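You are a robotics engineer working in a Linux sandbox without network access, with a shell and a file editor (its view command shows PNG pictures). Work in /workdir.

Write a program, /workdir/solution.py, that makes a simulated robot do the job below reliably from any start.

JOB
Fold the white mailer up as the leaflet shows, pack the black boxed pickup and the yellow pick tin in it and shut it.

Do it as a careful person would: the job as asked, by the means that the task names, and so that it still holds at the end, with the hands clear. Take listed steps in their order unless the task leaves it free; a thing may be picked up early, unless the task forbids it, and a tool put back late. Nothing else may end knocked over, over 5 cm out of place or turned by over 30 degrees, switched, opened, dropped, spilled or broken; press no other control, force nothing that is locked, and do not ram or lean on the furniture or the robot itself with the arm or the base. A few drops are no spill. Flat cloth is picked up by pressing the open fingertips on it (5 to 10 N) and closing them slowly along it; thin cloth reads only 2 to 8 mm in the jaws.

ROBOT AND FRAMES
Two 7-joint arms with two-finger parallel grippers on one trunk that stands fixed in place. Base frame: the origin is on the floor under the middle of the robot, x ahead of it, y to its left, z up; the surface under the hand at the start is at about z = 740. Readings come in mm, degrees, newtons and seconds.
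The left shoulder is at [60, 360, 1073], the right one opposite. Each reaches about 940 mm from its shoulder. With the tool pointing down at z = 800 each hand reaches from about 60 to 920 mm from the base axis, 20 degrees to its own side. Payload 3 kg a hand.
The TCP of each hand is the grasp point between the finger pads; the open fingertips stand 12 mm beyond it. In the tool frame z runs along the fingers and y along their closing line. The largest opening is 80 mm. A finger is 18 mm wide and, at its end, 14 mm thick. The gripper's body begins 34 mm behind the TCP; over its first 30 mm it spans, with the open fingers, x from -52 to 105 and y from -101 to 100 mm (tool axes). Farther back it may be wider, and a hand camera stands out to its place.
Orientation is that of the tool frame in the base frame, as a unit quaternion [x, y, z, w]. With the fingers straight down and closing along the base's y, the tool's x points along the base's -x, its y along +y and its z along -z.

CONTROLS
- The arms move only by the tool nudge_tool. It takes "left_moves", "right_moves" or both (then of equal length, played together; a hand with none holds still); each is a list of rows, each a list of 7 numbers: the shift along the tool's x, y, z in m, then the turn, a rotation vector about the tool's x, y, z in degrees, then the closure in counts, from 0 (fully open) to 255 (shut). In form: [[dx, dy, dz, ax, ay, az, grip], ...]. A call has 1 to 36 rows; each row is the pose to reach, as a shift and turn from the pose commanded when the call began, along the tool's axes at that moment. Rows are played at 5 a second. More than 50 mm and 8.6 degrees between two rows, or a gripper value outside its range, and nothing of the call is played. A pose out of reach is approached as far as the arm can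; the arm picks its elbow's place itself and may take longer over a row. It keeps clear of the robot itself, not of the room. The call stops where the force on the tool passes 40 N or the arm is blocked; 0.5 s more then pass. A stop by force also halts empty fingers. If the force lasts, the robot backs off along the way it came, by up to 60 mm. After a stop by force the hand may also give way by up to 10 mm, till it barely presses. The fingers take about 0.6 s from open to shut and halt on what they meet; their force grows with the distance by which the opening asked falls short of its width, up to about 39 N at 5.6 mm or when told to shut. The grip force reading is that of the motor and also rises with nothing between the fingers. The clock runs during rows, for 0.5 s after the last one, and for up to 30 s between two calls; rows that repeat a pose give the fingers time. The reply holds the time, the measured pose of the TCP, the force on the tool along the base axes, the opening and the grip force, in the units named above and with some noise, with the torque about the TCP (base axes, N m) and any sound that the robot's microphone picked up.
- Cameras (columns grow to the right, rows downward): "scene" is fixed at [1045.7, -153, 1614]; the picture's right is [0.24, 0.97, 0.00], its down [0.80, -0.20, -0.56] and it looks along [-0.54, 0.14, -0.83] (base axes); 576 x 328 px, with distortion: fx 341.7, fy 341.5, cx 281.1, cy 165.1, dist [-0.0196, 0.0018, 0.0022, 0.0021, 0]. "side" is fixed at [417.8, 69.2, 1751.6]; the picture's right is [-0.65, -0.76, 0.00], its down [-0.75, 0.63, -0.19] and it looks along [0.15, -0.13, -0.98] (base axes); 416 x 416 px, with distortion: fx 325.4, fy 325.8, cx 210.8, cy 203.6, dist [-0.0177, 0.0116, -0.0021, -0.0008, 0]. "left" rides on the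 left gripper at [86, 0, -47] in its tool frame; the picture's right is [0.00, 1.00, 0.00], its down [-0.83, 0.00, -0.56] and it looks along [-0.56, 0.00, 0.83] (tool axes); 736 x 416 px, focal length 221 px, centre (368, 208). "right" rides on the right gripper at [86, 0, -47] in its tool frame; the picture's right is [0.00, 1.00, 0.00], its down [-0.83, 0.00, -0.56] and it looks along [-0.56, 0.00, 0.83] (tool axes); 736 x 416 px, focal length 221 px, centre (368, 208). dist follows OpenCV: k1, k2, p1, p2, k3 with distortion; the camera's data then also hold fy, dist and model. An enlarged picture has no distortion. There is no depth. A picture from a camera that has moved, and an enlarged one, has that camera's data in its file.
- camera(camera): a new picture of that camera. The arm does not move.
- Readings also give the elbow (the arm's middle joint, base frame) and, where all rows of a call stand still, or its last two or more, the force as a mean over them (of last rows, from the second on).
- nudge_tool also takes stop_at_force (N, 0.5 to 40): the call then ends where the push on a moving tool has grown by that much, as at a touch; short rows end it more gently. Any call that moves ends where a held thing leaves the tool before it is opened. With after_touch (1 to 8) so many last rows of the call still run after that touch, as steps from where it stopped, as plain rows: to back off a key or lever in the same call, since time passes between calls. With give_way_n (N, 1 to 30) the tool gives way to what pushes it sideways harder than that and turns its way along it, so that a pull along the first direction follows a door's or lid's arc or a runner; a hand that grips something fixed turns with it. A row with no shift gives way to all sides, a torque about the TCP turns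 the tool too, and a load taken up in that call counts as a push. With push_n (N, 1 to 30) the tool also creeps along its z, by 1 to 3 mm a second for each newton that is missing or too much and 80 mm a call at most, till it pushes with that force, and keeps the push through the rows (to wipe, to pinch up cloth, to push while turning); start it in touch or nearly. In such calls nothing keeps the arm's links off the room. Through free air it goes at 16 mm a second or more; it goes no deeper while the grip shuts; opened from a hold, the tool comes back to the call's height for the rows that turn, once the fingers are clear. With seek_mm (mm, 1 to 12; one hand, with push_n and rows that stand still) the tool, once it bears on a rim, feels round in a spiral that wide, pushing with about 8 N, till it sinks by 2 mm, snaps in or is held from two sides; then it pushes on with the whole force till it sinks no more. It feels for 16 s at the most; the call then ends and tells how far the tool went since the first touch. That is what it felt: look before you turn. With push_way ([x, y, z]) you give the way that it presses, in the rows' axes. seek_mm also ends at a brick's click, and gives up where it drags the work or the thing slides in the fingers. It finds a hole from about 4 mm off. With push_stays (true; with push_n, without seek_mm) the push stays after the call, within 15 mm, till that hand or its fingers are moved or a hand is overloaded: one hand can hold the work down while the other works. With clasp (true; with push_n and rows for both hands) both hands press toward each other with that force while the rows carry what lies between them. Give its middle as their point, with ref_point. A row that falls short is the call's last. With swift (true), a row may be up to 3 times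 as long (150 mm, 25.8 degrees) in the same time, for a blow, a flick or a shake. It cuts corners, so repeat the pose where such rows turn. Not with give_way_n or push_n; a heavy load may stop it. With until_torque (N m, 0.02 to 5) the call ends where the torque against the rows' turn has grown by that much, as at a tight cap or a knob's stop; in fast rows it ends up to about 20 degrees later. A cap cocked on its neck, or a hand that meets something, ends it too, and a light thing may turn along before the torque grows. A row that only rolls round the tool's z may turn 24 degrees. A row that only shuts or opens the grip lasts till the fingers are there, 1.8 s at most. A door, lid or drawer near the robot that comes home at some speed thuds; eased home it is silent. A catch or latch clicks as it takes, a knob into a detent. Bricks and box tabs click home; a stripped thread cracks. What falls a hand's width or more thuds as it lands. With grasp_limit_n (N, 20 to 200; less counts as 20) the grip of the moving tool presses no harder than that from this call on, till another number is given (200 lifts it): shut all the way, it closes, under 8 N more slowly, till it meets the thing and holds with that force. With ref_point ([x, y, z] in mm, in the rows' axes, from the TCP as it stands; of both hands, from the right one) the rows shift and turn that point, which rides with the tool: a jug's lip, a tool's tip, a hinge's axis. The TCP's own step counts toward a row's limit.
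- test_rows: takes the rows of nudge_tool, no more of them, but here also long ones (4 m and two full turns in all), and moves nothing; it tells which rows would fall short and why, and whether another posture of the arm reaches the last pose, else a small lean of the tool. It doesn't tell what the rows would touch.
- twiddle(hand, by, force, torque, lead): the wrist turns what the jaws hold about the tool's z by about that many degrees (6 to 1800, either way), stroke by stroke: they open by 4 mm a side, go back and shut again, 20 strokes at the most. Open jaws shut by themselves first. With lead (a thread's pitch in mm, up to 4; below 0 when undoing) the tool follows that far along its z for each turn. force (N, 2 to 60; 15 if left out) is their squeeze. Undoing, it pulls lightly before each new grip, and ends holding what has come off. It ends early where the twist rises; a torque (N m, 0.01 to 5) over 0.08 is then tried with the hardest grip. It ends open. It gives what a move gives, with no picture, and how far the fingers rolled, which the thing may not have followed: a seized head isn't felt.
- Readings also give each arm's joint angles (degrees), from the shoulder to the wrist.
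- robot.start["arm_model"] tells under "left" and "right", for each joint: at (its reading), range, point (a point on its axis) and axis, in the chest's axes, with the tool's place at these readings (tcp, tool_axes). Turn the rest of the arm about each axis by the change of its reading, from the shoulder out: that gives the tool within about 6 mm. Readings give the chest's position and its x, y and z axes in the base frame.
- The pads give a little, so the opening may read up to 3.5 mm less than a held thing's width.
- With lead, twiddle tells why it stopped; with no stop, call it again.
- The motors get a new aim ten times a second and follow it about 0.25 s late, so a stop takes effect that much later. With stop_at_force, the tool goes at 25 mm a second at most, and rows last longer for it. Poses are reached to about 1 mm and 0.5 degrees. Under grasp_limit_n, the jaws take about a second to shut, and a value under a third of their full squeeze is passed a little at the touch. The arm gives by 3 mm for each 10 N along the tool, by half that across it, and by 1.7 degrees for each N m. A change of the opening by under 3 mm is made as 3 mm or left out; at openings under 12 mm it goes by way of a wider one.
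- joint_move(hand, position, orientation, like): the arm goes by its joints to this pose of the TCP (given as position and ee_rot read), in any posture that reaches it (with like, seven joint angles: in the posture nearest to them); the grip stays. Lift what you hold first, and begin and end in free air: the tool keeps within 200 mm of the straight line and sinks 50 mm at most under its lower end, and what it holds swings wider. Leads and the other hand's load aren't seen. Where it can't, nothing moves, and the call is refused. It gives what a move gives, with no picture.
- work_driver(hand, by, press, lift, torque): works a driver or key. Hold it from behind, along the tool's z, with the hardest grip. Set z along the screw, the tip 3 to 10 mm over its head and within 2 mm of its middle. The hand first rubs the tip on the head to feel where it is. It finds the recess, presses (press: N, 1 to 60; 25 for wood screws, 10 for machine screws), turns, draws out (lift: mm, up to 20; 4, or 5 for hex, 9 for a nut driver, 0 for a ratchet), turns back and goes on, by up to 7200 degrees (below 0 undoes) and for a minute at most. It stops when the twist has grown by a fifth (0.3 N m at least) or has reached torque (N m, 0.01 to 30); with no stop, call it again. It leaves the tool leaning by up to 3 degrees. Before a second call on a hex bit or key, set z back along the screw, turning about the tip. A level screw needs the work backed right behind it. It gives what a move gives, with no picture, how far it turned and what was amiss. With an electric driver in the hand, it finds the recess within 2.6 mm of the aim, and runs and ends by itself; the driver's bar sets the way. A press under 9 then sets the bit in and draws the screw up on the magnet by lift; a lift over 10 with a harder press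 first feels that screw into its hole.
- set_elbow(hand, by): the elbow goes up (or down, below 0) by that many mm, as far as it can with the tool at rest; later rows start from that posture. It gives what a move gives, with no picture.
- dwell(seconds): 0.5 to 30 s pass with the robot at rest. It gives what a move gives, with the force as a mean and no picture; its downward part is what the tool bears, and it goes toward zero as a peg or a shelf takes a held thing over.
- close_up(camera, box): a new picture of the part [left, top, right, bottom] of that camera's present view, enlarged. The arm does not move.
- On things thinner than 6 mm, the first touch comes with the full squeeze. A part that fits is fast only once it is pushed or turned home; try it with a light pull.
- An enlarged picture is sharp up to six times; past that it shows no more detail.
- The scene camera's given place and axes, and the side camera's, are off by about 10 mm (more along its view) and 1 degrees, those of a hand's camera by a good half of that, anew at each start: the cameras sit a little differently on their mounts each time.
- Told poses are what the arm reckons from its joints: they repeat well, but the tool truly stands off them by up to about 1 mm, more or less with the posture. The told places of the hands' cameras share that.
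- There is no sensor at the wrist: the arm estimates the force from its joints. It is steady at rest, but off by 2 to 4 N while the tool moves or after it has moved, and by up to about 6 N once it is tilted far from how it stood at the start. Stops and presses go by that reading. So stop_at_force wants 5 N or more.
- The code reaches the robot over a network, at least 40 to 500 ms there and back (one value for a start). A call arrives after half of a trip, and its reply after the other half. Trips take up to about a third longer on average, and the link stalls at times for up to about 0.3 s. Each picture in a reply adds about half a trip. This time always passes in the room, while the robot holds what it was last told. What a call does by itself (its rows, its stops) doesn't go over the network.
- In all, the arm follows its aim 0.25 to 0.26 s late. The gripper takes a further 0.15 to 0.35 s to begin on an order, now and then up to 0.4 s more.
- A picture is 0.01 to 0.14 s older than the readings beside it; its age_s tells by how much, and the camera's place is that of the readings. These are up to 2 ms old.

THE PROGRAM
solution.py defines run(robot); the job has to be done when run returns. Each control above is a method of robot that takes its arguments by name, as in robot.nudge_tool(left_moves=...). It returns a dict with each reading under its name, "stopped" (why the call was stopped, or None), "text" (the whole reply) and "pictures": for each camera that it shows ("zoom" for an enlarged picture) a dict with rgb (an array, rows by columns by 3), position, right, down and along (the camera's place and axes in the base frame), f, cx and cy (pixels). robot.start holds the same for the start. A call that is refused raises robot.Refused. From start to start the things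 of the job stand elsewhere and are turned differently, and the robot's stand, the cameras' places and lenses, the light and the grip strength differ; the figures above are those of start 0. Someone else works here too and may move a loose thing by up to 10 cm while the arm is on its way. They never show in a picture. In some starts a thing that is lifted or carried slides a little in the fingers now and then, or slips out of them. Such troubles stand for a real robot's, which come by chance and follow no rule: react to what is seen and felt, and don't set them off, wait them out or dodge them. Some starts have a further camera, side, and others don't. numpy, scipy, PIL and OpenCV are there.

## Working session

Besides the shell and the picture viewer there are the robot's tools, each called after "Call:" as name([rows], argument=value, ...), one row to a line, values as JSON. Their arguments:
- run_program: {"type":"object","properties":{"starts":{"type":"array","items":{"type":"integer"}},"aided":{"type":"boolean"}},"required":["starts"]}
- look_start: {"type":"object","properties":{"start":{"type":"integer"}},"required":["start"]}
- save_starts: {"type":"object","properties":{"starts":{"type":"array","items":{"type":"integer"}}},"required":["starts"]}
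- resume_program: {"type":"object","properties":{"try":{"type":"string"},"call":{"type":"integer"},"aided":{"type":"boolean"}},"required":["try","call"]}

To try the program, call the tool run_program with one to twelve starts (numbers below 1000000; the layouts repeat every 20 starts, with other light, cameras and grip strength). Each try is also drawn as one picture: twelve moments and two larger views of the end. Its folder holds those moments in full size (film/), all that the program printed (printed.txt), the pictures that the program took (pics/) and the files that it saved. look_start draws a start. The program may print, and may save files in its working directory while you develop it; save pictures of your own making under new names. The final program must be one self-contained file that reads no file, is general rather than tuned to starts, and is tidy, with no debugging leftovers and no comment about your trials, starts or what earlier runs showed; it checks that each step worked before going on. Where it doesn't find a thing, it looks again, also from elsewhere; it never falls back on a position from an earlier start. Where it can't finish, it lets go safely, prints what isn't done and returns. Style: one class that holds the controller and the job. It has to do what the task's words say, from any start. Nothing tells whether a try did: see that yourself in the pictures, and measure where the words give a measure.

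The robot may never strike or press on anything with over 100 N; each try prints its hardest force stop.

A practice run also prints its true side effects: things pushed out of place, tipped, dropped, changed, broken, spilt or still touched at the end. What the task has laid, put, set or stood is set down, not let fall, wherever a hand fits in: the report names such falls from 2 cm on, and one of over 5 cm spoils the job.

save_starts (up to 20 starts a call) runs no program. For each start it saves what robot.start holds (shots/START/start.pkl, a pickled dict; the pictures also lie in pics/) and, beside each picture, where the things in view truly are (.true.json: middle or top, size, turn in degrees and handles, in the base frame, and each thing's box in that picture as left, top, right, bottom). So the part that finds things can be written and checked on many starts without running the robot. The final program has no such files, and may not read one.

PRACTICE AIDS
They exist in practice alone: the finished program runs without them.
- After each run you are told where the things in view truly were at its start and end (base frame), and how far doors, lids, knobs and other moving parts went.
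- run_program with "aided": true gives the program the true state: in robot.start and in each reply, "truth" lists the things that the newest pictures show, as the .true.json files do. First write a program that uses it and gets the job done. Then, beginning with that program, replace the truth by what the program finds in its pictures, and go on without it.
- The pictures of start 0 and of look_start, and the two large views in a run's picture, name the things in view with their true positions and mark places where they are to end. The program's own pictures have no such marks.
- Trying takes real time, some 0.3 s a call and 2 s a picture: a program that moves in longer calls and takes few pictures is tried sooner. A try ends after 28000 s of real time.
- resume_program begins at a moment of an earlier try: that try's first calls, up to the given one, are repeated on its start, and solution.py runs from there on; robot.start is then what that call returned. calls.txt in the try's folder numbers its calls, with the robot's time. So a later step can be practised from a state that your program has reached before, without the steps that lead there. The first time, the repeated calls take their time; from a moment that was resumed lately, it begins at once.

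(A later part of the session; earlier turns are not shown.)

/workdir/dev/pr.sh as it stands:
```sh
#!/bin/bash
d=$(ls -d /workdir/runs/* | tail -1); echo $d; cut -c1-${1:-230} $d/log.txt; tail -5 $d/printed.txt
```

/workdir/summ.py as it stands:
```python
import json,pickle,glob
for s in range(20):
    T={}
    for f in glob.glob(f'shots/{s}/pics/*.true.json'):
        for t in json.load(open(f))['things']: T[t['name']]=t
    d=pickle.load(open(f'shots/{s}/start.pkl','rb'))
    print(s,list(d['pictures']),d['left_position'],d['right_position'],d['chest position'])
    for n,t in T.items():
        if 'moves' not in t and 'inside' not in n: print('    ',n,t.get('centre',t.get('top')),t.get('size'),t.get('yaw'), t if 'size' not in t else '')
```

```bash
cd /workdir; sh dev/pr.sh 200
```

```text
/workdir/runs/034_start1
STOP stopped in row 7 (right hand): touch
w0 1.2246427774671018
STOP stopped in row 6 (left hand): touch
low t=12 | l [  9.3 -78.5   5. ] F=[-4.2 -2.3 17.8] | r [147.3 -77.4   0.4] F=[1.2 0.5 0.6] |  [405.0, 94.0, 742.0] -86.0 0
in [136.  -78.2   0.8] [8.3 0.4 1.4]  | L [  9.3 -78.5   5. ] [-3.8 -2.3 17.9] [405.0, 94.0, 742.0]
roll [135.6 -78.    2.7] [ 6.3  1.5 -0.1] RFE=4.5 | L [  9.3 -78.5   5. ] [-3.8 -2.3 17.7] [405.0, 94.0, 742.0]
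switch [135.9 -78.1   2.6] [7.3 1.1 1.9] RFE=4.3 | L [  9.3 -78.5   5. ] [-3.7 -2.2 17.4] [405.0, 94.0, 742.0]
unroll [135.3 -78.7   2.6] [ 6.8  0.1 -0.4] RFE=6.4 | L [  9.2 -78.6   5. ] [-4.2 -2.8 18.2] [405.0, 94.0, 742.0]
arc12 [134.  -78.8   6.7] [ 7.9 -1.4 -0.4] RFE=11.2 | L [  9.2 -78.6   5. ] [-4.2 -2.3 17.9] [405.0, 94.0, 742.0]
arc18 [132.4 -78.8  11.6] [10.1  2.5  0.7] RFE=17.3 | L [  9.2 -78.6   5. ] [-4.4 -2.6 18.4] [405.0, 94.0, 742.0]
arc24 [130.7 -78.8  16.8] [ 9.1 -0.   1. ] RFE=23.3 | L [  9.2 -78.6   5. ] [-4.4 -2.6 18. ] [405.0, 94.0, 742.0]
arc30 [128.1 -78.8  21.8] [8.6 0.7 1.4] RFE=30.4 | L [  9.2 -78.6   5. ] [-4.4 -2.5 18. ] [405.0, 94.0, 742.0]
arc40 [121.3 -78.4  27.6] [4.2 2.5 0.2] RFE=42.8 | L [  9.2 -78.6   5. ] [-4.1 -2.7 18. ] [405.0, 94.0, 742.0]
arc50 [115.2 -78.5  30.4] [2.9 1.1 1.1] RFE=52.1 | L [  9.2 -78.6   5. ] [-4.  -2.5 18. ] [405.0, 94.0, 742.0]
arc60 [108.4 -78.6  32.5] [ 1.2  1.  -0.9] RFE=60.8 | L [  9.2 -78.6   5. ] [-4.1 -2.6 18.3] [405.0, 94.0, 742.0]
rel [140.2 -78.1  14.7] [0.3 2.2 0. ] RFE=29.1 | L [  9.2 -78.6   5. ] [-4.  -2.8 19. ] [405.0, 94.0, 742.0]
push [104.8 -78.4  30. ] [ 1.4  0.6 -2.2] RFE=64.9 | L [  9.2 -78.6   5. ] [-4.1 -2.1 17.8] [405.0, 94.0, 742.0]
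push [ 94.9 -78.3  32.9] [ 3.4 -1.3  6.9] RFE=76.9 | L [  9.2 -78.6   5. ] [-3.9 -2.3 17.5] [405.0, 94.0, 742.0]
rel [132.4 -78.3  30.3] [ 0.7  1.3 -0.8] RFE=37.7 | L [  9.2 -78.6   5. ] [-4.5 -2.6 18.4] [405.0, 94.0, 742.0]
push [ 86.  -78.4  29.6] [ 3.2  0.5 -0.1] RFE=91.9 | L [  9.2 -78.6   5. ] [-3.9 -2.5 18. ] [405.0, 94.0, 742.0]
rel [123.7 -78.9  30. ] [ 1.   0.7 -2.2] RFE=45.5 | L [  9.2 -78.6   5. ] [-4.1 -2.6 18.1] [405.0, 94.0, 742.0]
push [ 77.6 -78.9  29.8] [ 2.5  0.8 -0.8] RFE=108.4 | L [  9.2 -78.6   5. ] [-3.9 -2.7 18.2] [405.0, 94.0, 742.0]
rel [115.3 -78.2  29.9] [ 0.6  1.6 -0.5] RFE=54.5 | L [  9.2 -78.6   5. ] [-4.5 -2.9 18.4] [405.0, 94.0, 742.0]
push [ 72.3 -78.3  30.3] [ 3.4  0.5 -1.8] RFE=117.9 | L [  9.2 -78.6   5. ] [-4.1 -3.  18.3] [405.0, 94.0, 742.0]
rel [110.  -78.3  30.2] [ 1.   1.5 -0.7] RFE=61.0 | L [  9.2 -78.6   5. ] [-4.3 -2.4 17.9] [405.0, 94.0, 742.0]
SHORT right hand out of reach, approached as far as the arm can: row 11 (row 11: the arm would meet the other arm; short by 6.0 mm and 0.0 degrees)
push [ 72.2 -78.4  30.3] [ 4.1  0.8 -0.2] RFE=117.7 | L [  9.2 -78.6   5. ] [-4.  -3.1 18.1] [405.0, 94.0, 742.0]
rel [ 96.9 -79.8  29.8] [ 1.7  1.1 -1.3] RFE=74.6 | L [  9.2 -78.6   5. ] [-4.5 -3.2 19.2] [405.0, 94.0, 742.0]
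SHORT right hand out of reach, approached as far as the arm can: row 8 (row 8: the arm would meet the other arm; short by 5.0 mm and 0.0 degrees)
push [ 74.2 -79.1  24.8] [ 5.   2.9 -1.7] RFE=119.3 | L [  9.2 -78.6   5. ] [-5.1 -4.3 18.9] [405.0, 94.0, 742.0]
rel [ 87.3 -78.9  30. ] [ 1.4  1.6 -1.1] RFE=89.4 | L [  9.2 -78.6   5. ] [-3.2 -2.5 17.1] [405.0, 94.0, 742.0]
SHORT right hand out of reach, approached as far as the arm can: row 5 (row 5: the arm would meet the other arm; short by 3.0 mm and 0.0 degrees)
push [ 73.1 -78.6  26.9] [7.3 1.5 2. ] RFE=119.4 | L [  9.2 -78.6   5. ] [-4.9 -3.9 18.2] [405.0, 94.0, 742.0]
rel [ 81.3 -79.5  29.1] [ 1.5  1.1 -0.2] RFE=101.2 | L [  9.2 -78.6   5. ] [-4.2 -2.8 18.5] [405.0, 94.0, 742.0]
wait [ 81.5 -79.4  29. ] [ 1.6  1.1 -0.3] RFE=101.2 | L [  9.2 -78.6   5. ] [-3.7 -2.7 18. ] [405.0, 94.0, 742.0]
wait [ 81.5 -79.4  29. ] [ 1.7  1.1 -0.3] RFE=101.2 | L [  9.3 -78.6   5. ] [-3.5 -2.7 17.9] [405.0, 94.0, 742.0]
```

```bash
cd /workdir; echo ------; cat dev/base.py; echo ------; cat dev/cam.py; ls dev runs | head -100
```

```text
------
import numpy as np, cv2, time, pickle
from scipy.spatial.transform import Rotation as Rot, Slerp
np.set_printoptions(precision=1,suppress=True,linewidth=160)
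def unit(v):
    v=np.asarray(v,float); return v/np.linalg.norm(v)
def frame(z,y):
    z=unit(z); y=np.asarray(y,float); y=unit(y-z*(y@z)); return np.column_stack([np.cross(y,z),y,z])
def rot(ax,deg): return Rot.from_rotvec(unit(ax)*deg,degrees=True).as_matrix()
H=('left','right')
class B:
    def __init__(s,robot):
        s.r=robot; s.last=robot.start; s.T={}; s.rec=[]
        s.note(robot.start)
        if 'left_position' not in s.last: s.last=robot.dwell(seconds=0.5)
        s.cmd={h:s.pose(h) for h in H}
        s.grip={h:(0 if s.last[h+'_width']>70 else 255) for h in H}
    def pose(s,h): return np.array(s.last[h+'_position'],float),Rot.from_quat(s.last[h+'_ee_rot']).as_matrix()
    def F(s,h): return np.array(s.last[h+'_force'])
    def note(s,r):
        for t in r.get('truth',[]): s.T[t['name'].replace('white mailer ','')]=t
    def angles(s):
        return ' '.join('%s=%.0f'%(''.join(w[0] for w in k.split()).upper() if k not in('lid',) else k,t['now']) for k,t in sorted(s.T.items()) if 'now' in t)
    def rows(s,h,way,step,astep):
        p0,R0=s.cmd[h]; out=[]; pa,Ra=p0,R0
        for (p,R,g,n) in way:
            rv=Rot.from_matrix(Ra.T@R).as_rotvec(degrees=True)
            for i in range(n):
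                f=(i+1)/n
                out.append((pa+(p-pa)*f,Ra@Rot.from_rotvec(rv*f,degrees=True).as_matrix(),g))
            pa,Ra=p,R
        return out
    def play(s,step=45,astep=8,left=None,right=None,**kw):
        "left/right: list of (p,R[,grip]) waypoints, same length"
        W={h:w for h,w in(('left',left),('right',right)) if w}
        L=len(next(iter(W.values()))); ns=[1]*L; WW={}
        for h,w in W.items():
            pa,Ra=s.cmd[h]; WW[h]=[]
            for i,x in enumerate(w):
                p=np.array(x[0],float); R=x[1] if x[1] is not None else Ra
                if len(x)>2 and x[2] is not None: s.grip[h]=x[2]
                a=np.degrees(Rot.from_matrix(Ra.T@R).magnitude())
                ns[i]=int(max(ns[i],np.ceil(np.linalg.norm(p-pa)/step-1e-6),np.ceil(a/astep-1e-6)))
                WW[h].append((p,R,s.grip[h])); pa,Ra=p,R
        P={h:s.rows(h,[(*x,n) for x,n in zip(WW[h],ns)],step,astep) for h in WW}
        N=sum(ns); k=0
        while k<N:
            args={}; m=min(36,N-k)
            for h in P:
                p0,R0=s.cmd[h]
                for j in range(m):
                    if np.degrees(Rot.from_matrix(R0.T@P[h][k+j][1]).magnitude())>150: m=j; break
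            for h in P:
                p0,R0=s.cmd[h]
                args[h+'_moves']=[[*map(float,R0.T@(p-p0)/1000),*map(float,Rot.from_matrix(R0.T@R).as_rotvec(degrees=True)),g] for p,R,g in P[h][k:k+m]]
            s.last=s.r.nudge_tool(**args,**kw); s.note(s.last); k+=m
            short=[l for l in s.last['text'].split('\n') if 'out of reach' in l]
            if short: print('SHORT',*short)
            if s.last['stopped'] or 'push_n' in kw or short:
                for h in P: s.cmd[h]=s.pose(h)
                if s.last['stopped']: print('STOP',s.last['stopped'])
                if s.last['stopped'] or short: break
            else:
                for h in P: s.cmd[h]=P[h][k-1][:2]
        return s.last
    def keep(s,tag=''):
        s.rec.append((tag,dict(s.cmd),{k:v for k,v in s.last.items() if k not in('text','pictures')})); pickle.dump(s.rec,open('rec.pkl','wb'))
    def go(s,h,p,R=None,grip=None,**kw): return s.play(**{h:[(p,R,grip)]},**kw)
    def show(s,tag='',h=H):
        print(tag,'t=%.0f'%s.last['time'],*['| %s p=%s e=%s F=%s'%(k[0],s.pose(k)[0],s.pose(k)[0]-s.cmd[k][0],s.F(k)) for k in h])
    def pic(s,name,cam,box=None):
        r=s.r.close_up(camera=cam,box=box) if box else s.r.camera(camera=cam)
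        s.note(r); pic=r['pictures']['zoom' if box else cam]
        if name: cv2.imwrite(name+'.png',pic['rgb'][:,:,::-1])
        return pic
    def setbox(s):
        t=s.T['white mailer'] if 'white mailer' in s.T else None
        s.c=np.array([*t['centre'][:2],740.]); s.Rb=rot([0,0,1],t['yaw'])
    def P(s,u,v,w): return s.c+s.Rb@np.array([u,v,w],float)
    def Rr(s,z,y): return s.Rb@frame(z,y)
    def tip(s,uvw,R,off=(0,0,12)): return s.P(*uvw)-R@np.array(off,float)
    def loc(s,h,off=(0,0,12)):
        p,R=s.pose(h); return s.Rb.T@(p+R@np.array(off,float)-s.c)
    def st(s,tag):
        m=s.T['white mailer']
        print(tag,'t=%.0f'%s.last['time'],*['| %s %s F=%s'%(k[0],s.loc(k),s.Rb.T@s.F(k)) for k in H],'|',s.angles(),m['centre'],m['yaw'],m['tilt'])
    def hold(s,h,n=15,rows=3,way=(0,0,-1)):
        R=s.cmd[h][1]
        s.last=s.r.nudge_tool(**{h+'_moves':[[0,0,0,0,0,0,s.grip[h]]]*rows},push_n=n,push_stays=True,push_way=[float(x) for x in R.T@unit(way)])
        s.note(s.last); s.cmd[h]=s.pose(h)
        return s.last
    def an(s,*names):
        d={(''.join(w[0] for w in k.split()).upper() if k!='lid' else k):t['now'] for k,t in s.T.items() if 'now' in t}
        return ' '.join('%s=%.1f'%(k,v) for k,v in sorted(d.items()) if abs(v)>0.25)
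    angles=an
def print(*a):
    with open('log.txt','a') as f: f.write(' '.join(str(x) for x in a).replace('the force on the tool changed by as much as was asked; the commanded pose now lies on the row\'s line, as far along as the tool got','touch')+'\n')
------
import numpy as np,cv2
def proj(pic,X):
    d=X-pic['position']; z=d@pic['along']; z=np.where(z>1,z,np.nan)
    x=(d@pic['right'])/z; y=(d@pic['down'])/z
    if 'dist' in pic:
        k1,k2,p1,p2,k3=pic['dist']; r=np.minimum(x*x+y*y,4); g=1+k1*r+k2*r*r+k3*r**3
        x,y=x*g+2*p1*x*y+p2*(r+2*x*x),y*g+p1*(r+2*y*y)+2*p2*x*y
    return np.stack([pic['cx']+pic['f']*x,pic['cy']+pic.get('fy',pic['f'])*y],-1)
def plan(pic,X):
    q=np.nan_to_num(proj(pic,X),nan=-10).astype(np.float32)
    return cv2.remap(pic['rgb'],q[...,0]-.5,q[...,1]-.5,cv2.INTER_LINEAR)
dev:
base.py
cam.py
fitk.py
kin.py
pr.sh
rect.py

runs:
002_start14
003_start8
004_start1
005_start1
006_start1
007_start1
008_start1
009_start1
010_start1
011_start1
012_start1
013_start1
014_start17
015_start1
016_start1
017_start1
018_start8
019_start8
020_start1
021_start1
022_start1
023_start1
024_start1
025_start1
026_start1
027_start9
028_start9
029_start9
030_start1
031_start1
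032_start1
033_start1
034_start1
```

View /workdir/runs/003_start8/rect.png

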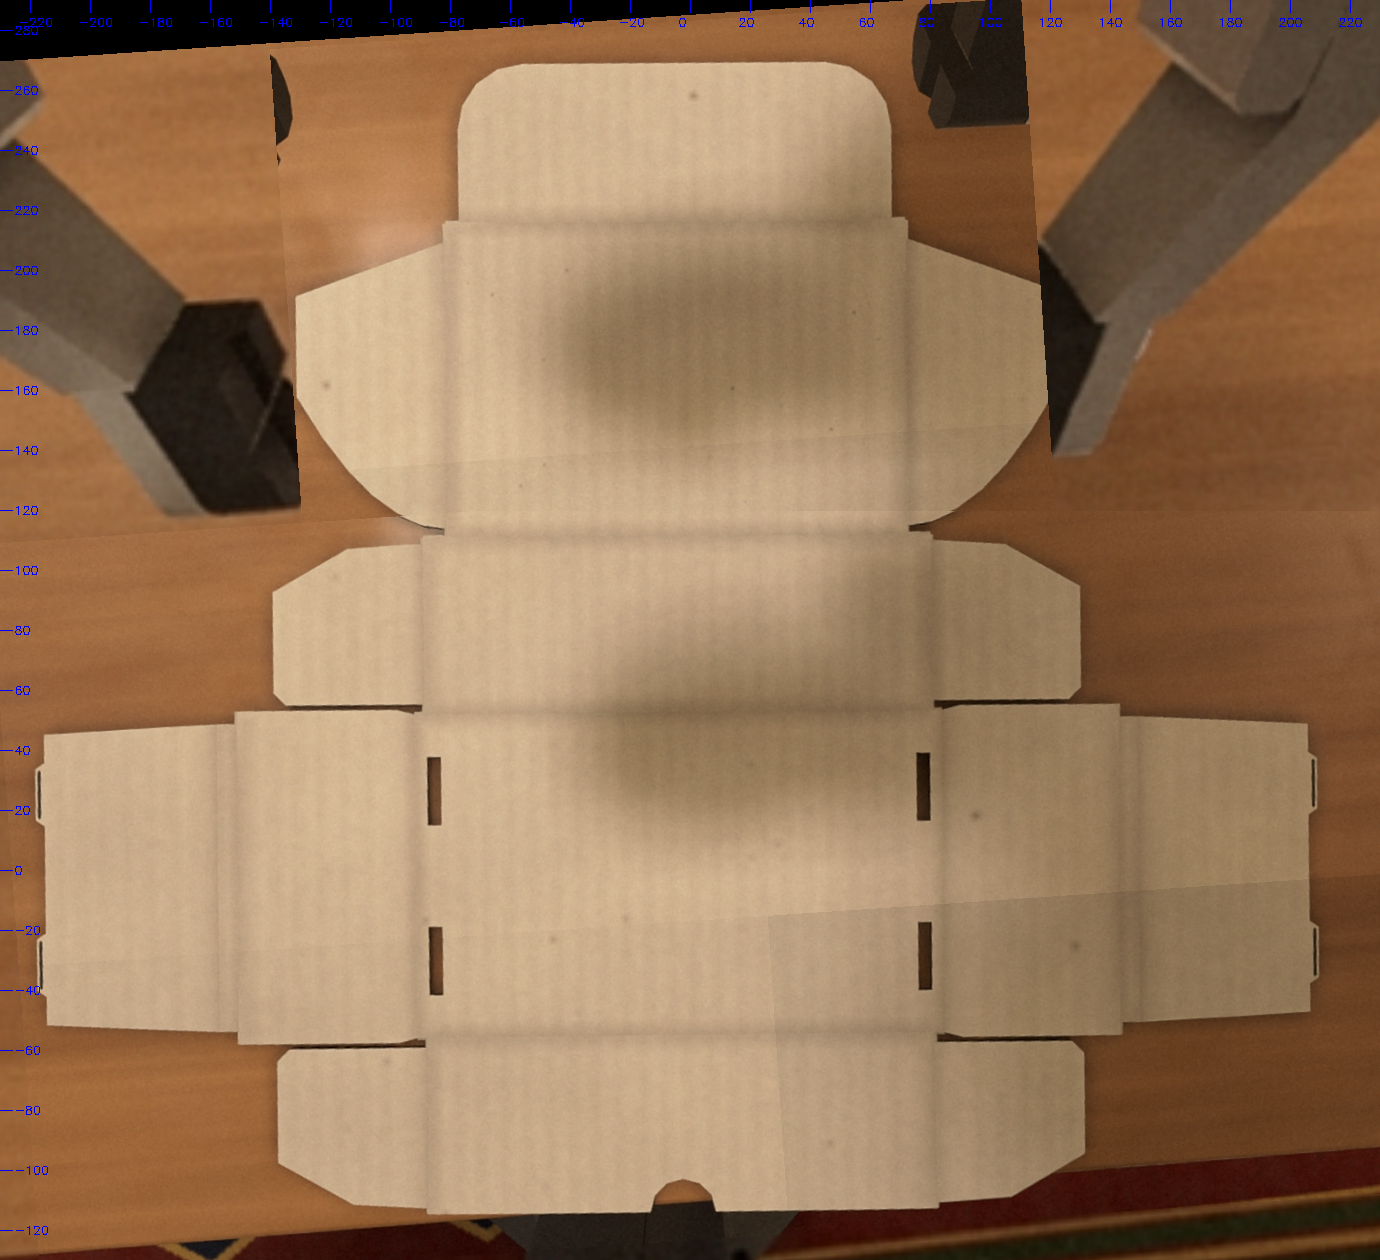

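```bash
cd /workdir; tail -n +105 solution.py; echo -----; cat runs/034_start1/log.txt | cut -c1-220 | head -70; python3 summ.py 2>/dev/null | head -40
```

```text
        return (b.tip((u+13.5*np.sin(np.radians(abs(yaw))),V,w),R,off),R)
    b.play(left=[(b.tip((-60,V,150),RL),RL,170),(b.tip((10,V,14),RL),RL,170)],right=[(*T(160,150),255),T(U+4,10)])
    b.play(right=[T(U+4,-3)],step=2,stop_at_force=6); w0=b.loc('right',off)[2]+0.6; print('w0',w0)
    b.play(right=[T(U+4,w0+1)])
    b.go('left',b.tip((10,V,0),RL),step=2,stop_at_force=6)
    b.hold('left',18,way=b.Rb@[0.2,0,-0.97])
    b.play(right=[T(U+3,w0,7)],step=2); b.st('low')
    def log(t): print(t,b.loc('right',off),b.Rb.T@b.F('right'),b.an(),'| L',b.loc('left'),b.Rb.T@b.F('left'),b.T['white mailer']['centre'])
    u0=U-2.5
    b.play(right=[T(U,w0,7),T(u0,w0,7)],step=1); log('in')
    b.play(right=[T(u0,w0+2.1,7,-9)]*2,astep=3); log('roll')
    b.play(right=[T(u0,w0+2.1,0,-9),T(u0,w0+2.1,-7,-9)],astep=3); log('switch')
    b.play(right=[T(u0,w0+2.1,-7,0)],astep=3); log('unroll')
    def arc(a,d=0): 
        r=np.radians(a); return T(u0-49.5*(1-np.cos(r))+1.4*np.sin(r),w0-4.2+49.5*np.sin(r)-d,-7*max(0,1-(a-7)/10),0,min(12,(a-7)*1.5))
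    a0=7
    for a in (12,18,24,30,40,50,60):
        b.play(right=[arc(x,max(0,x-35)*0.3) for x in np.linspace(a0,a,4)[1:]]+[arc(a,max(0,a-35)*0.3)]*2); a0=a
        log('arc%d'%a)
        if a>6 and b.T['right front ear']['now']<a-10: return
    b.play(right=[T(112,28,lean=12),T(125,22,lean=12),T(140,15,lean=12)],step=3); log('rel')
    if b.T['right front ear']['now']<15: return
    b.play(right=[T(140,6,lean=10),T(125,10,lean=10),T(112,20,lean=10),T(105,30,lean=10)],step=4); log('push')
    for u in(95,86,78,70,60,50,45):
        b.play(right=[T(u,30 if u>55 else 20,lean=10)]*3,step=4); log('push')
        b.play(right=[T(u+38,30,lean=10)],step=5); log('rel')
    b.last=robot.dwell(seconds=20); b.note(b.last); log('wait')
    b.last=robot.dwell(seconds=30); b.note(b.last); log('wait')
-----
STOP stopped in row 7 (right hand): touch
w0 1.2246427774671018
STOP stopped in row 6 (left hand): touch
low t=12 | l [  9.3 -78.5   5. ] F=[-4.2 -2.3 17.8] | r [147.3 -77.4   0.4] F=[1.2 0.5 0.6] |  [405.0, 94.0, 742.0] -86.0 0
in [136.  -78.2   0.8] [8.3 0.4 1.4]  | L [  9.3 -78.5   5. ] [-3.8 -2.3 17.9] [405.0, 94.0, 742.0]
roll [135.6 -78.    2.7] [ 6.3  1.5 -0.1] RFE=4.5 | L [  9.3 -78.5   5. ] [-3.8 -2.3 17.7] [405.0, 94.0, 742.0]
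switch [135.9 -78.1   2.6] [7.3 1.1 1.9] RFE=4.3 | L [  9.3 -78.5   5. ] [-3.7 -2.2 17.4] [405.0, 94.0, 742.0]
unroll [135.3 -78.7   2.6] [ 6.8  0.1 -0.4] RFE=6.4 | L [  9.2 -78.6   5. ] [-4.2 -2.8 18.2] [405.0, 94.0, 742.0]
arc12 [134.  -78.8   6.7] [ 7.9 -1.4 -0.4] RFE=11.2 | L [  9.2 -78.6   5. ] [-4.2 -2.3 17.9] [405.0, 94.0, 742.0]
arc18 [132.4 -78.8  11.6] [10.1  2.5  0.7] RFE=17.3 | L [  9.2 -78.6   5. ] [-4.4 -2.6 18.4] [405.0, 94.0, 742.0]
arc24 [130.7 -78.8  16.8] [ 9.1 -0.   1. ] RFE=23.3 | L [  9.2 -78.6   5. ] [-4.4 -2.6 18. ] [405.0, 94.0, 742.0]
arc30 [128.1 -78.8  21.8] [8.6 0.7 1.4] RFE=30.4 | L [  9.2 -78.6   5. ] [-4.4 -2.5 18. ] [405.0, 94.0, 742.0]
arc40 [121.3 -78.4  27.6] [4.2 2.5 0.2] RFE=42.8 | L [  9.2 -78.6   5. ] [-4.1 -2.7 18. ] [405.0, 94.0, 742.0]
arc50 [115.2 -78.5  30.4] [2.9 1.1 1.1] RFE=52.1 | L [  9.2 -78.6   5. ] [-4.  -2.5 18. ] [405.0, 94.0, 742.0]
arc60 [108.4 -78.6  32.5] [ 1.2  1.  -0.9] RFE=60.8 | L [  9.2 -78.6   5. ] [-4.1 -2.6 18.3] [405.0, 94.0, 742.0]
rel [140.2 -78.1  14.7] [0.3 2.2 0. ] RFE=29.1 | L [  9.2 -78.6   5. ] [-4.  -2.8 19. ] [405.0, 94.0, 742.0]
push [104.8 -78.4  30. ] [ 1.4  0.6 -2.2] RFE=64.9 | L [  9.2 -78.6   5. ] [-4.1 -2.1 17.8] [405.0, 94.0, 742.0]
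push [ 94.9 -78.3  32.9] [ 3.4 -1.3  6.9] RFE=76.9 | L [  9.2 -78.6   5. ] [-3.9 -2.3 17.5] [405.0, 94.0, 742.0]
rel [132.4 -78.3  30.3] [ 0.7  1.3 -0.8] RFE=37.7 | L [  9.2 -78.6   5. ] [-4.5 -2.6 18.4] [405.0, 94.0, 742.0]
push [ 86.  -78.4  29.6] [ 3.2  0.5 -0.1] RFE=91.9 | L [  9.2 -78.6   5. ] [-3.9 -2.5 18. ] [405.0, 94.0, 742.0]
rel [123.7 -78.9  30. ] [ 1.   0.7 -2.2] RFE=45.5 | L [  9.2 -78.6   5. ] [-4.1 -2.6 18.1] [405.0, 94.0, 742.0]
push [ 77.6 -78.9  29.8] [ 2.5  0.8 -0.8] RFE=108.4 | L [  9.2 -78.6   5. ] [-3.9 -2.7 18.2] [405.0, 94.0, 742.0]
rel [115.3 -78.2  29.9] [ 0.6  1.6 -0.5] RFE=54.5 | L [  9.2 -78.6   5. ] [-4.5 -2.9 18.4] [405.0, 94.0, 742.0]
push [ 72.3 -78.3  30.3] [ 3.4  0.5 -1.8] RFE=117.9 | L [  9.2 -78.6   5. ] [-4.1 -3.  18.3] [405.0, 94.0, 742.0]
rel [110.  -78.3  30.2] [ 1.   1.5 -0.7] RFE=61.0 | L [  9.2 -78.6   5. ] [-4.3 -2.4 17.9] [405.0, 94.0, 742.0]
SHORT right hand out of reach, approached as far as the arm can: row 11 (row 11: the arm would meet the other arm; short by 6.0 mm and 0.0 degrees)
push [ 72.2 -78.4  30.3] [ 4.1  0.8 -0.2] RFE=117.7 | L [  9.2 -78.6   5. ] [-4.  -3.1 18.1] [405.0, 94.0, 742.0]
rel [ 96.9 -79.8  29.8] [ 1.7  1.1 -1.3] RFE=74.6 | L [  9.2 -78.6   5. ] [-4.5 -3.2 19.2] [405.0, 94.0, 742.0]
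SHORT right hand out of reach, approached as far as the arm can: row 8 (row 8: the arm would meet the other arm; short by 5.0 mm and 0.0 degrees)
push [ 74.2 -79.1  24.8] [ 5.   2.9 -1.7] RFE=119.3 | L [  9.2 -78.6   5. ] [-5.1 -4.3 18.9] [405.0, 94.0, 742.0]
rel [ 87.3 -78.9  30. ] [ 1.4  1.6 -1.1] RFE=89.4 | L [  9.2 -78.6   5. ] [-3.2 -2.5 17.1] [405.0, 94.0, 742.0]
SHORT right hand out of reach, approached as far as the arm can: row 5 (row 5: the arm would meet the other arm; short by 3.0 mm and 0.0 degrees)
push [ 73.1 -78.6  26.9] [7.3 1.5 2. ] RFE=119.4 | L [  9.2 -78.6   5. ] [-4.9 -3.9 18.2] [405.0, 94.0, 742.0]
rel [ 81.3 -79.5  29.1] [ 1.5  1.1 -0.2] RFE=101.2 | L [  9.2 -78.6   5. ] [-4.2 -2.8 18.5] [405.0, 94.0, 742.0]
wait [ 81.5 -79.4  29. ] [ 1.6  1.1 -0.3] RFE=101.2 | L [  9.2 -78.6   5. ] [-3.7 -2.7 18. ] [405.0, 94.0, 742.0]
wait [ 81.5 -79.4  29. ] [ 1.7  1.1 -0.3] RFE=101.2 | L [  9.3 -78.6   5. ] [-3.5 -2.7 17.9] [405.0, 94.0, 742.0]
0 ['scene', 'right', 'left', 'side'] [622.5, 291.4, 1036.9] [582.7, -295.1, 1024.7] [0.1, 0.1, 1073.0]
     white mailer [512.0, 15.0, 741.0] [176.0, 108.0, 3.0] -53.0 
     black boxed pickup [607.0, 293.0, 749.0] [88.0, 40.0, 18.0] 22.0 
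     yellow pick tin [607.0, -341.0, 748.0] [49.0, 49.0, 16.0] -54.0 
1 ['scene', 'right', 'left', 'side'] [480.5, 314.7, 984.4] [537.7, -105.3, 978.3] [0.1, 0.0, 1073.0]
     white mailer [405.0, 94.0, 741.0] [176.0, 108.0, 3.0] -86.0 
     black boxed pickup [483.0, 349.0, 749.0] [88.0, 40.0, 18.0] -71.0 
     yellow pick tin [458.0, -303.0, 748.0] [49.0, 49.0, 16.0] -120.0 
2 ['scene', 'right', 'left', 'side'] [530.7, 182.8, 1006.6] [470.4, -289.2, 1037.0] [-0.2, -0.1, 1072.9]
     white mailer [485.0, -51.0, 741.0] [176.0, 108.0, 3.0] -118.0 
     black boxed pickup [504.0, 280.0, 749.0] [88.0, 40.0, 18.0] 91.0 
     yellow pick tin [509.0, -360.0, 748.0] [49.0, 49.0, 16.0] -89.0 
3 ['scene', 'right', 'left', 'side'] [585.7, 199.6, 1015.6] [557.0, -270.8, 1068.7] [0.2, -0.0, 1073.0]
     white mailer [376.0, -20.0, 741.0] [176.0, 108.0, 3.0] -103.0 
     black boxed pickup [437.0, 246.0, 749.0] [88.0, 40.0, 18.0] -49.0 
     yellow pick tin [441.0, -388.0, 748.0] [49.0, 49.0, 16.0] -87.0 
     mailer leaflet [770.0, -69.0, 873.0] [420.0, 193.0, 265.0] -79.0 
4 ['scene', 'right', 'left', 'side'] [534.9, 263.7, 1011.5] [602.1, -274.5, 1031.8] [0.1, 0.1, 1072.9]
     white mailer [379.0, 7.0, 741.0] [176.0, 108.0, 3.0] -36.0 
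     black boxed pickup [352.0, 351.0, 749.0] [88.0, 40.0, 18.0] 10.0 
     yellow pick tin [411.0, -299.0, 748.0] [49.0, 49.0, 16.0] -122.0 
     mailer leaflet [739.0, -20.0, 873.0] [420.0, 193.0, 265.0] -97.0 
     green t-shirt [866.0, -347.0, 774.0] None None {'name': 'green t-shirt', 'centre': [866.0, -347.0, 774.0], 'corners': [[856.0, -456.0, 749.0], [968.0, -371.0, 742.0], [791.0, -244.0, 746.0], [759.0, -328.0, 753.0]], 'top_z': 860.0, 'own_corners': [[797.0, -347.0, 742.0], [854.0, -348.0, 741.0], [894.0, -441.0, 741.0], [807.0, -265.0, 745.0]], 'lies_open': 0.21, 'neck': [957.0, -353.0, 741.0]}
5 ['scene', 'right', 'left', 'side'] [552.4, 291.3, 1034.4] [656.1, -227.6, 993.7] [0.1, -0.0, 1072.9]
     white mailer [566.0, 23.0, 741.0] [176.0, 108.0, 3.0] -38.0 
     black boxed pickup [580.0, 334.0, 749.0] [88.0, 40.0, 18.0] 82.0 
     yellow pick tin [566.0, -330.0, 748.0] [49.0, 49.0, 16.0] -74.0 
6 ['scene', 'right', 'left', 'side'] [584.4, 132.7, 1010.3] [536.2, -224.2, 1006.0] [-0.0, -0.1, 1073.1]
     white mailer [446.0, -60.0, 741.0] [176.0, 108.0, 3.0] -70.0 
     black boxed pickup [505.0, 352.0, 749.0] [88.0, 40.0, 18.0] -18.0 
     yellow pick tin [467.0, -352.0, 748.0] [49.0, 49.0, 16.0] -100.0 
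7 ['scene', 'right', 'left', 'side'] [407.0, 55.7, 1081.9] [447.3, -410.7, 986.5] [-0.0, -0.0, 1072.9]
     white mailer [429.0, -197.0, 741.0] [176.0, 108.0, 3.0] -81.0 
     black boxed pickup [462.0, 218.0, 749.0] [88.0, 40.0, 18.0] 147.0 
     yellow pick tin [499.0, -472.0, 748.0] [49.0, 49.0, 16.0] -105.0 
8 ['scene', 'right', 'left', 'side'] [501.5, 117.5, 1056.5] [504.4, -363.7, 1029.7] [-0.1, -0.1, 1073.1]
     white mailer [393.0, -78.0, 741.0] [176.0, 108.0, 3.0] -94.0 
     black boxed pickup [467.0, 215.0, 749.0] [88.0, 40.0, 18.0] 5.0 
     yellow pick tin [498.0, -447.0, 748.0] [49.0, 49.0, 16.0] -68.0 
9 ['scene', 'right', 'left', 'side'] [432.2, 287.6, 978.0] [631.5, -199.6, 1075.0] [-0.2, 0.0, 1073.1]
```

View /workdir/runs/034_start1/film.png

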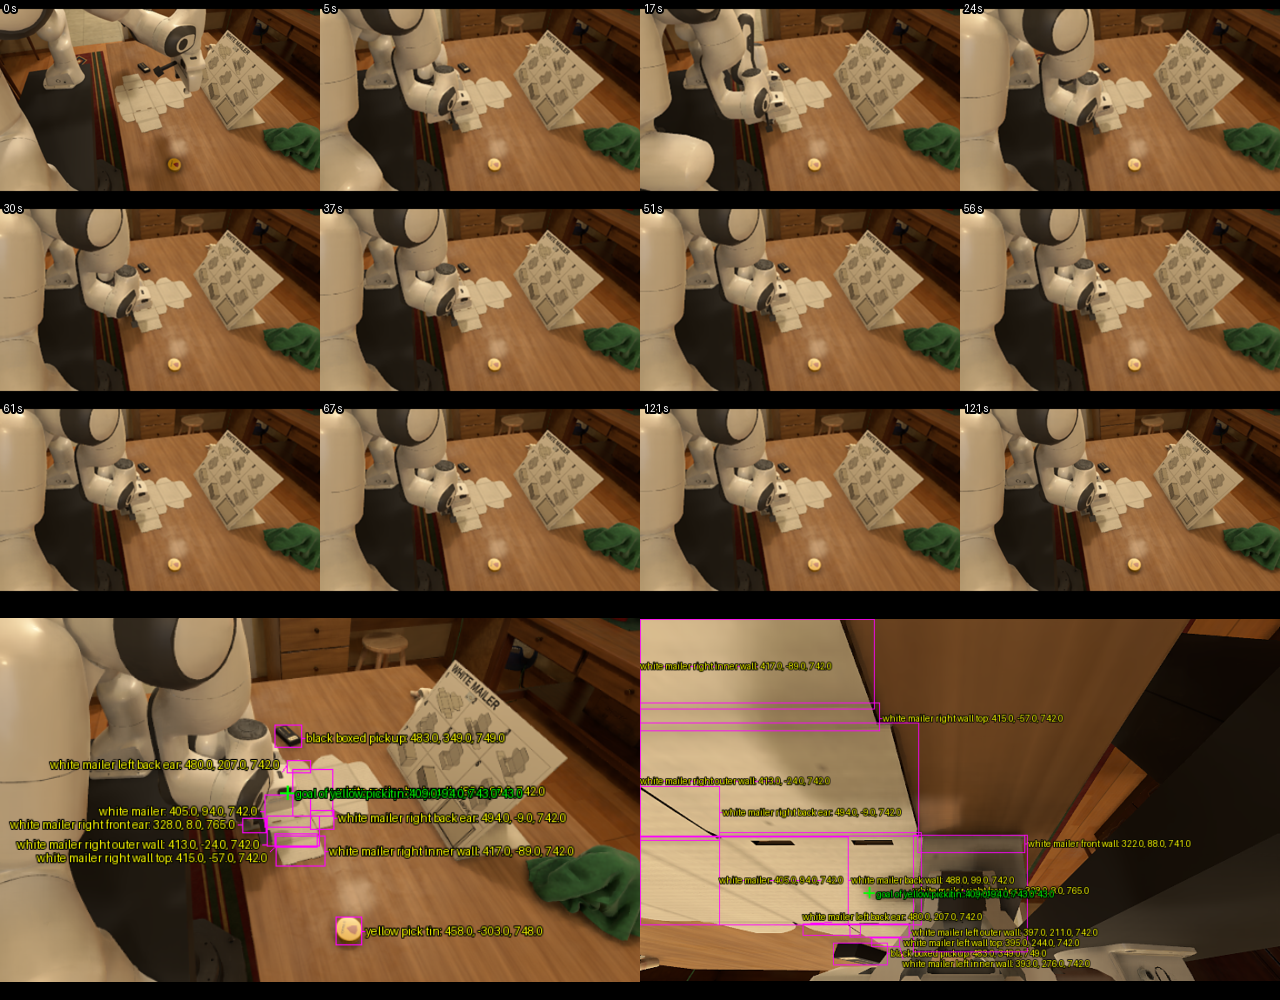

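```bash
cd /workdir; sed -n 96,108p solution.py; cat dev/pr.sh; cat dev/kin.py
```

```text
    with open('log.txt','a') as f: f.write(' '.join(str(x) for x in a).replace('the force on the tool changed by as much as was asked; the commanded pose now lies on the row\'s line, as far along as the tool got','touch')+'\n')
def run(robot):
    b=B(robot); b.setbox()
    ev=b.Rb[:,1]; ez=b.Rb[:,2]; eu=b.Rb[:,0]
    RL=b.Rr([0.25,0,-0.97],[0,1,0])
    R0=b.Rr([0,0,-1],[0,-1,0])
    off=(-8.7,0,11.6); V=-79; U=134.5
    def T(u,w,yaw=0,roll=0,lean=0):
        R=rot(ev,lean)@rot(ez,yaw)@rot(-eu,roll)@R0
        return (b.tip((u+13.5*np.sin(np.radians(abs(yaw))),V,w),R,off),R)
    b.play(left=[(b.tip((-60,V,150),RL),RL,170),(b.tip((10,V,14),RL),RL,170)],right=[(*T(160,150),255),T(U+4,10)])
    b.play(right=[T(U+4,-3)],step=2,stop_at_force=6); w0=b.loc('right',off)[2]+0.6; print('w0',w0)
    b.play(right=[T(U+4,w0+1)])
#!/bin/bash
d=$(ls -d /workdir/runs/* | tail -1); echo $d; cut -c1-${1:-230} $d/log.txt; tail -5 $d/printed.txt
import numpy as np,pickle
from scipy.spatial.transform import Rotation as Rot
class Arm:
    def __init__(s,m,chest=(0,0,1073)):
        s.at=np.array(m['at']); s.pt=np.array(m['point'])+chest; s.ax=np.array(m['axis']); s.ax/=np.linalg.norm(s.ax,axis=1)[:,None]
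        s.tcp=np.array(m['tcp'])+chest; s.R=Rot.from_matrix(np.array(m['tool_axes']).T).as_matrix(); s.rng=np.array(m['range'])
    def fk(s,q):
        R=np.eye(3); t=np.zeros(3); P=[];A=[]
        for i in range(7):
            P.append(R@s.pt[i]+t); A.append(R@s.ax[i])
            k=s.ax[i]; a=np.radians(q[i]-s.at[i]); K=np.array([[0,-k[2],k[1]],[k[2],0,-k[0]],[-k[1],k[0],0]])
            Ri=np.eye(3)+np.sin(a)*K+(1-np.cos(a))*K@K
            t=t+R@(s.pt[i]-Ri@s.pt[i]); R=R@Ri
        return R@s.tcp+t,R@s.R,np.array(P),np.array(A)
    def jac(s,q,off=(0,0,0)):
        p,R,P,A=s.fk(q); x=p+R@np.array(off,float)
        return np.vstack([np.cross(A,x-P).T,A.T])
```

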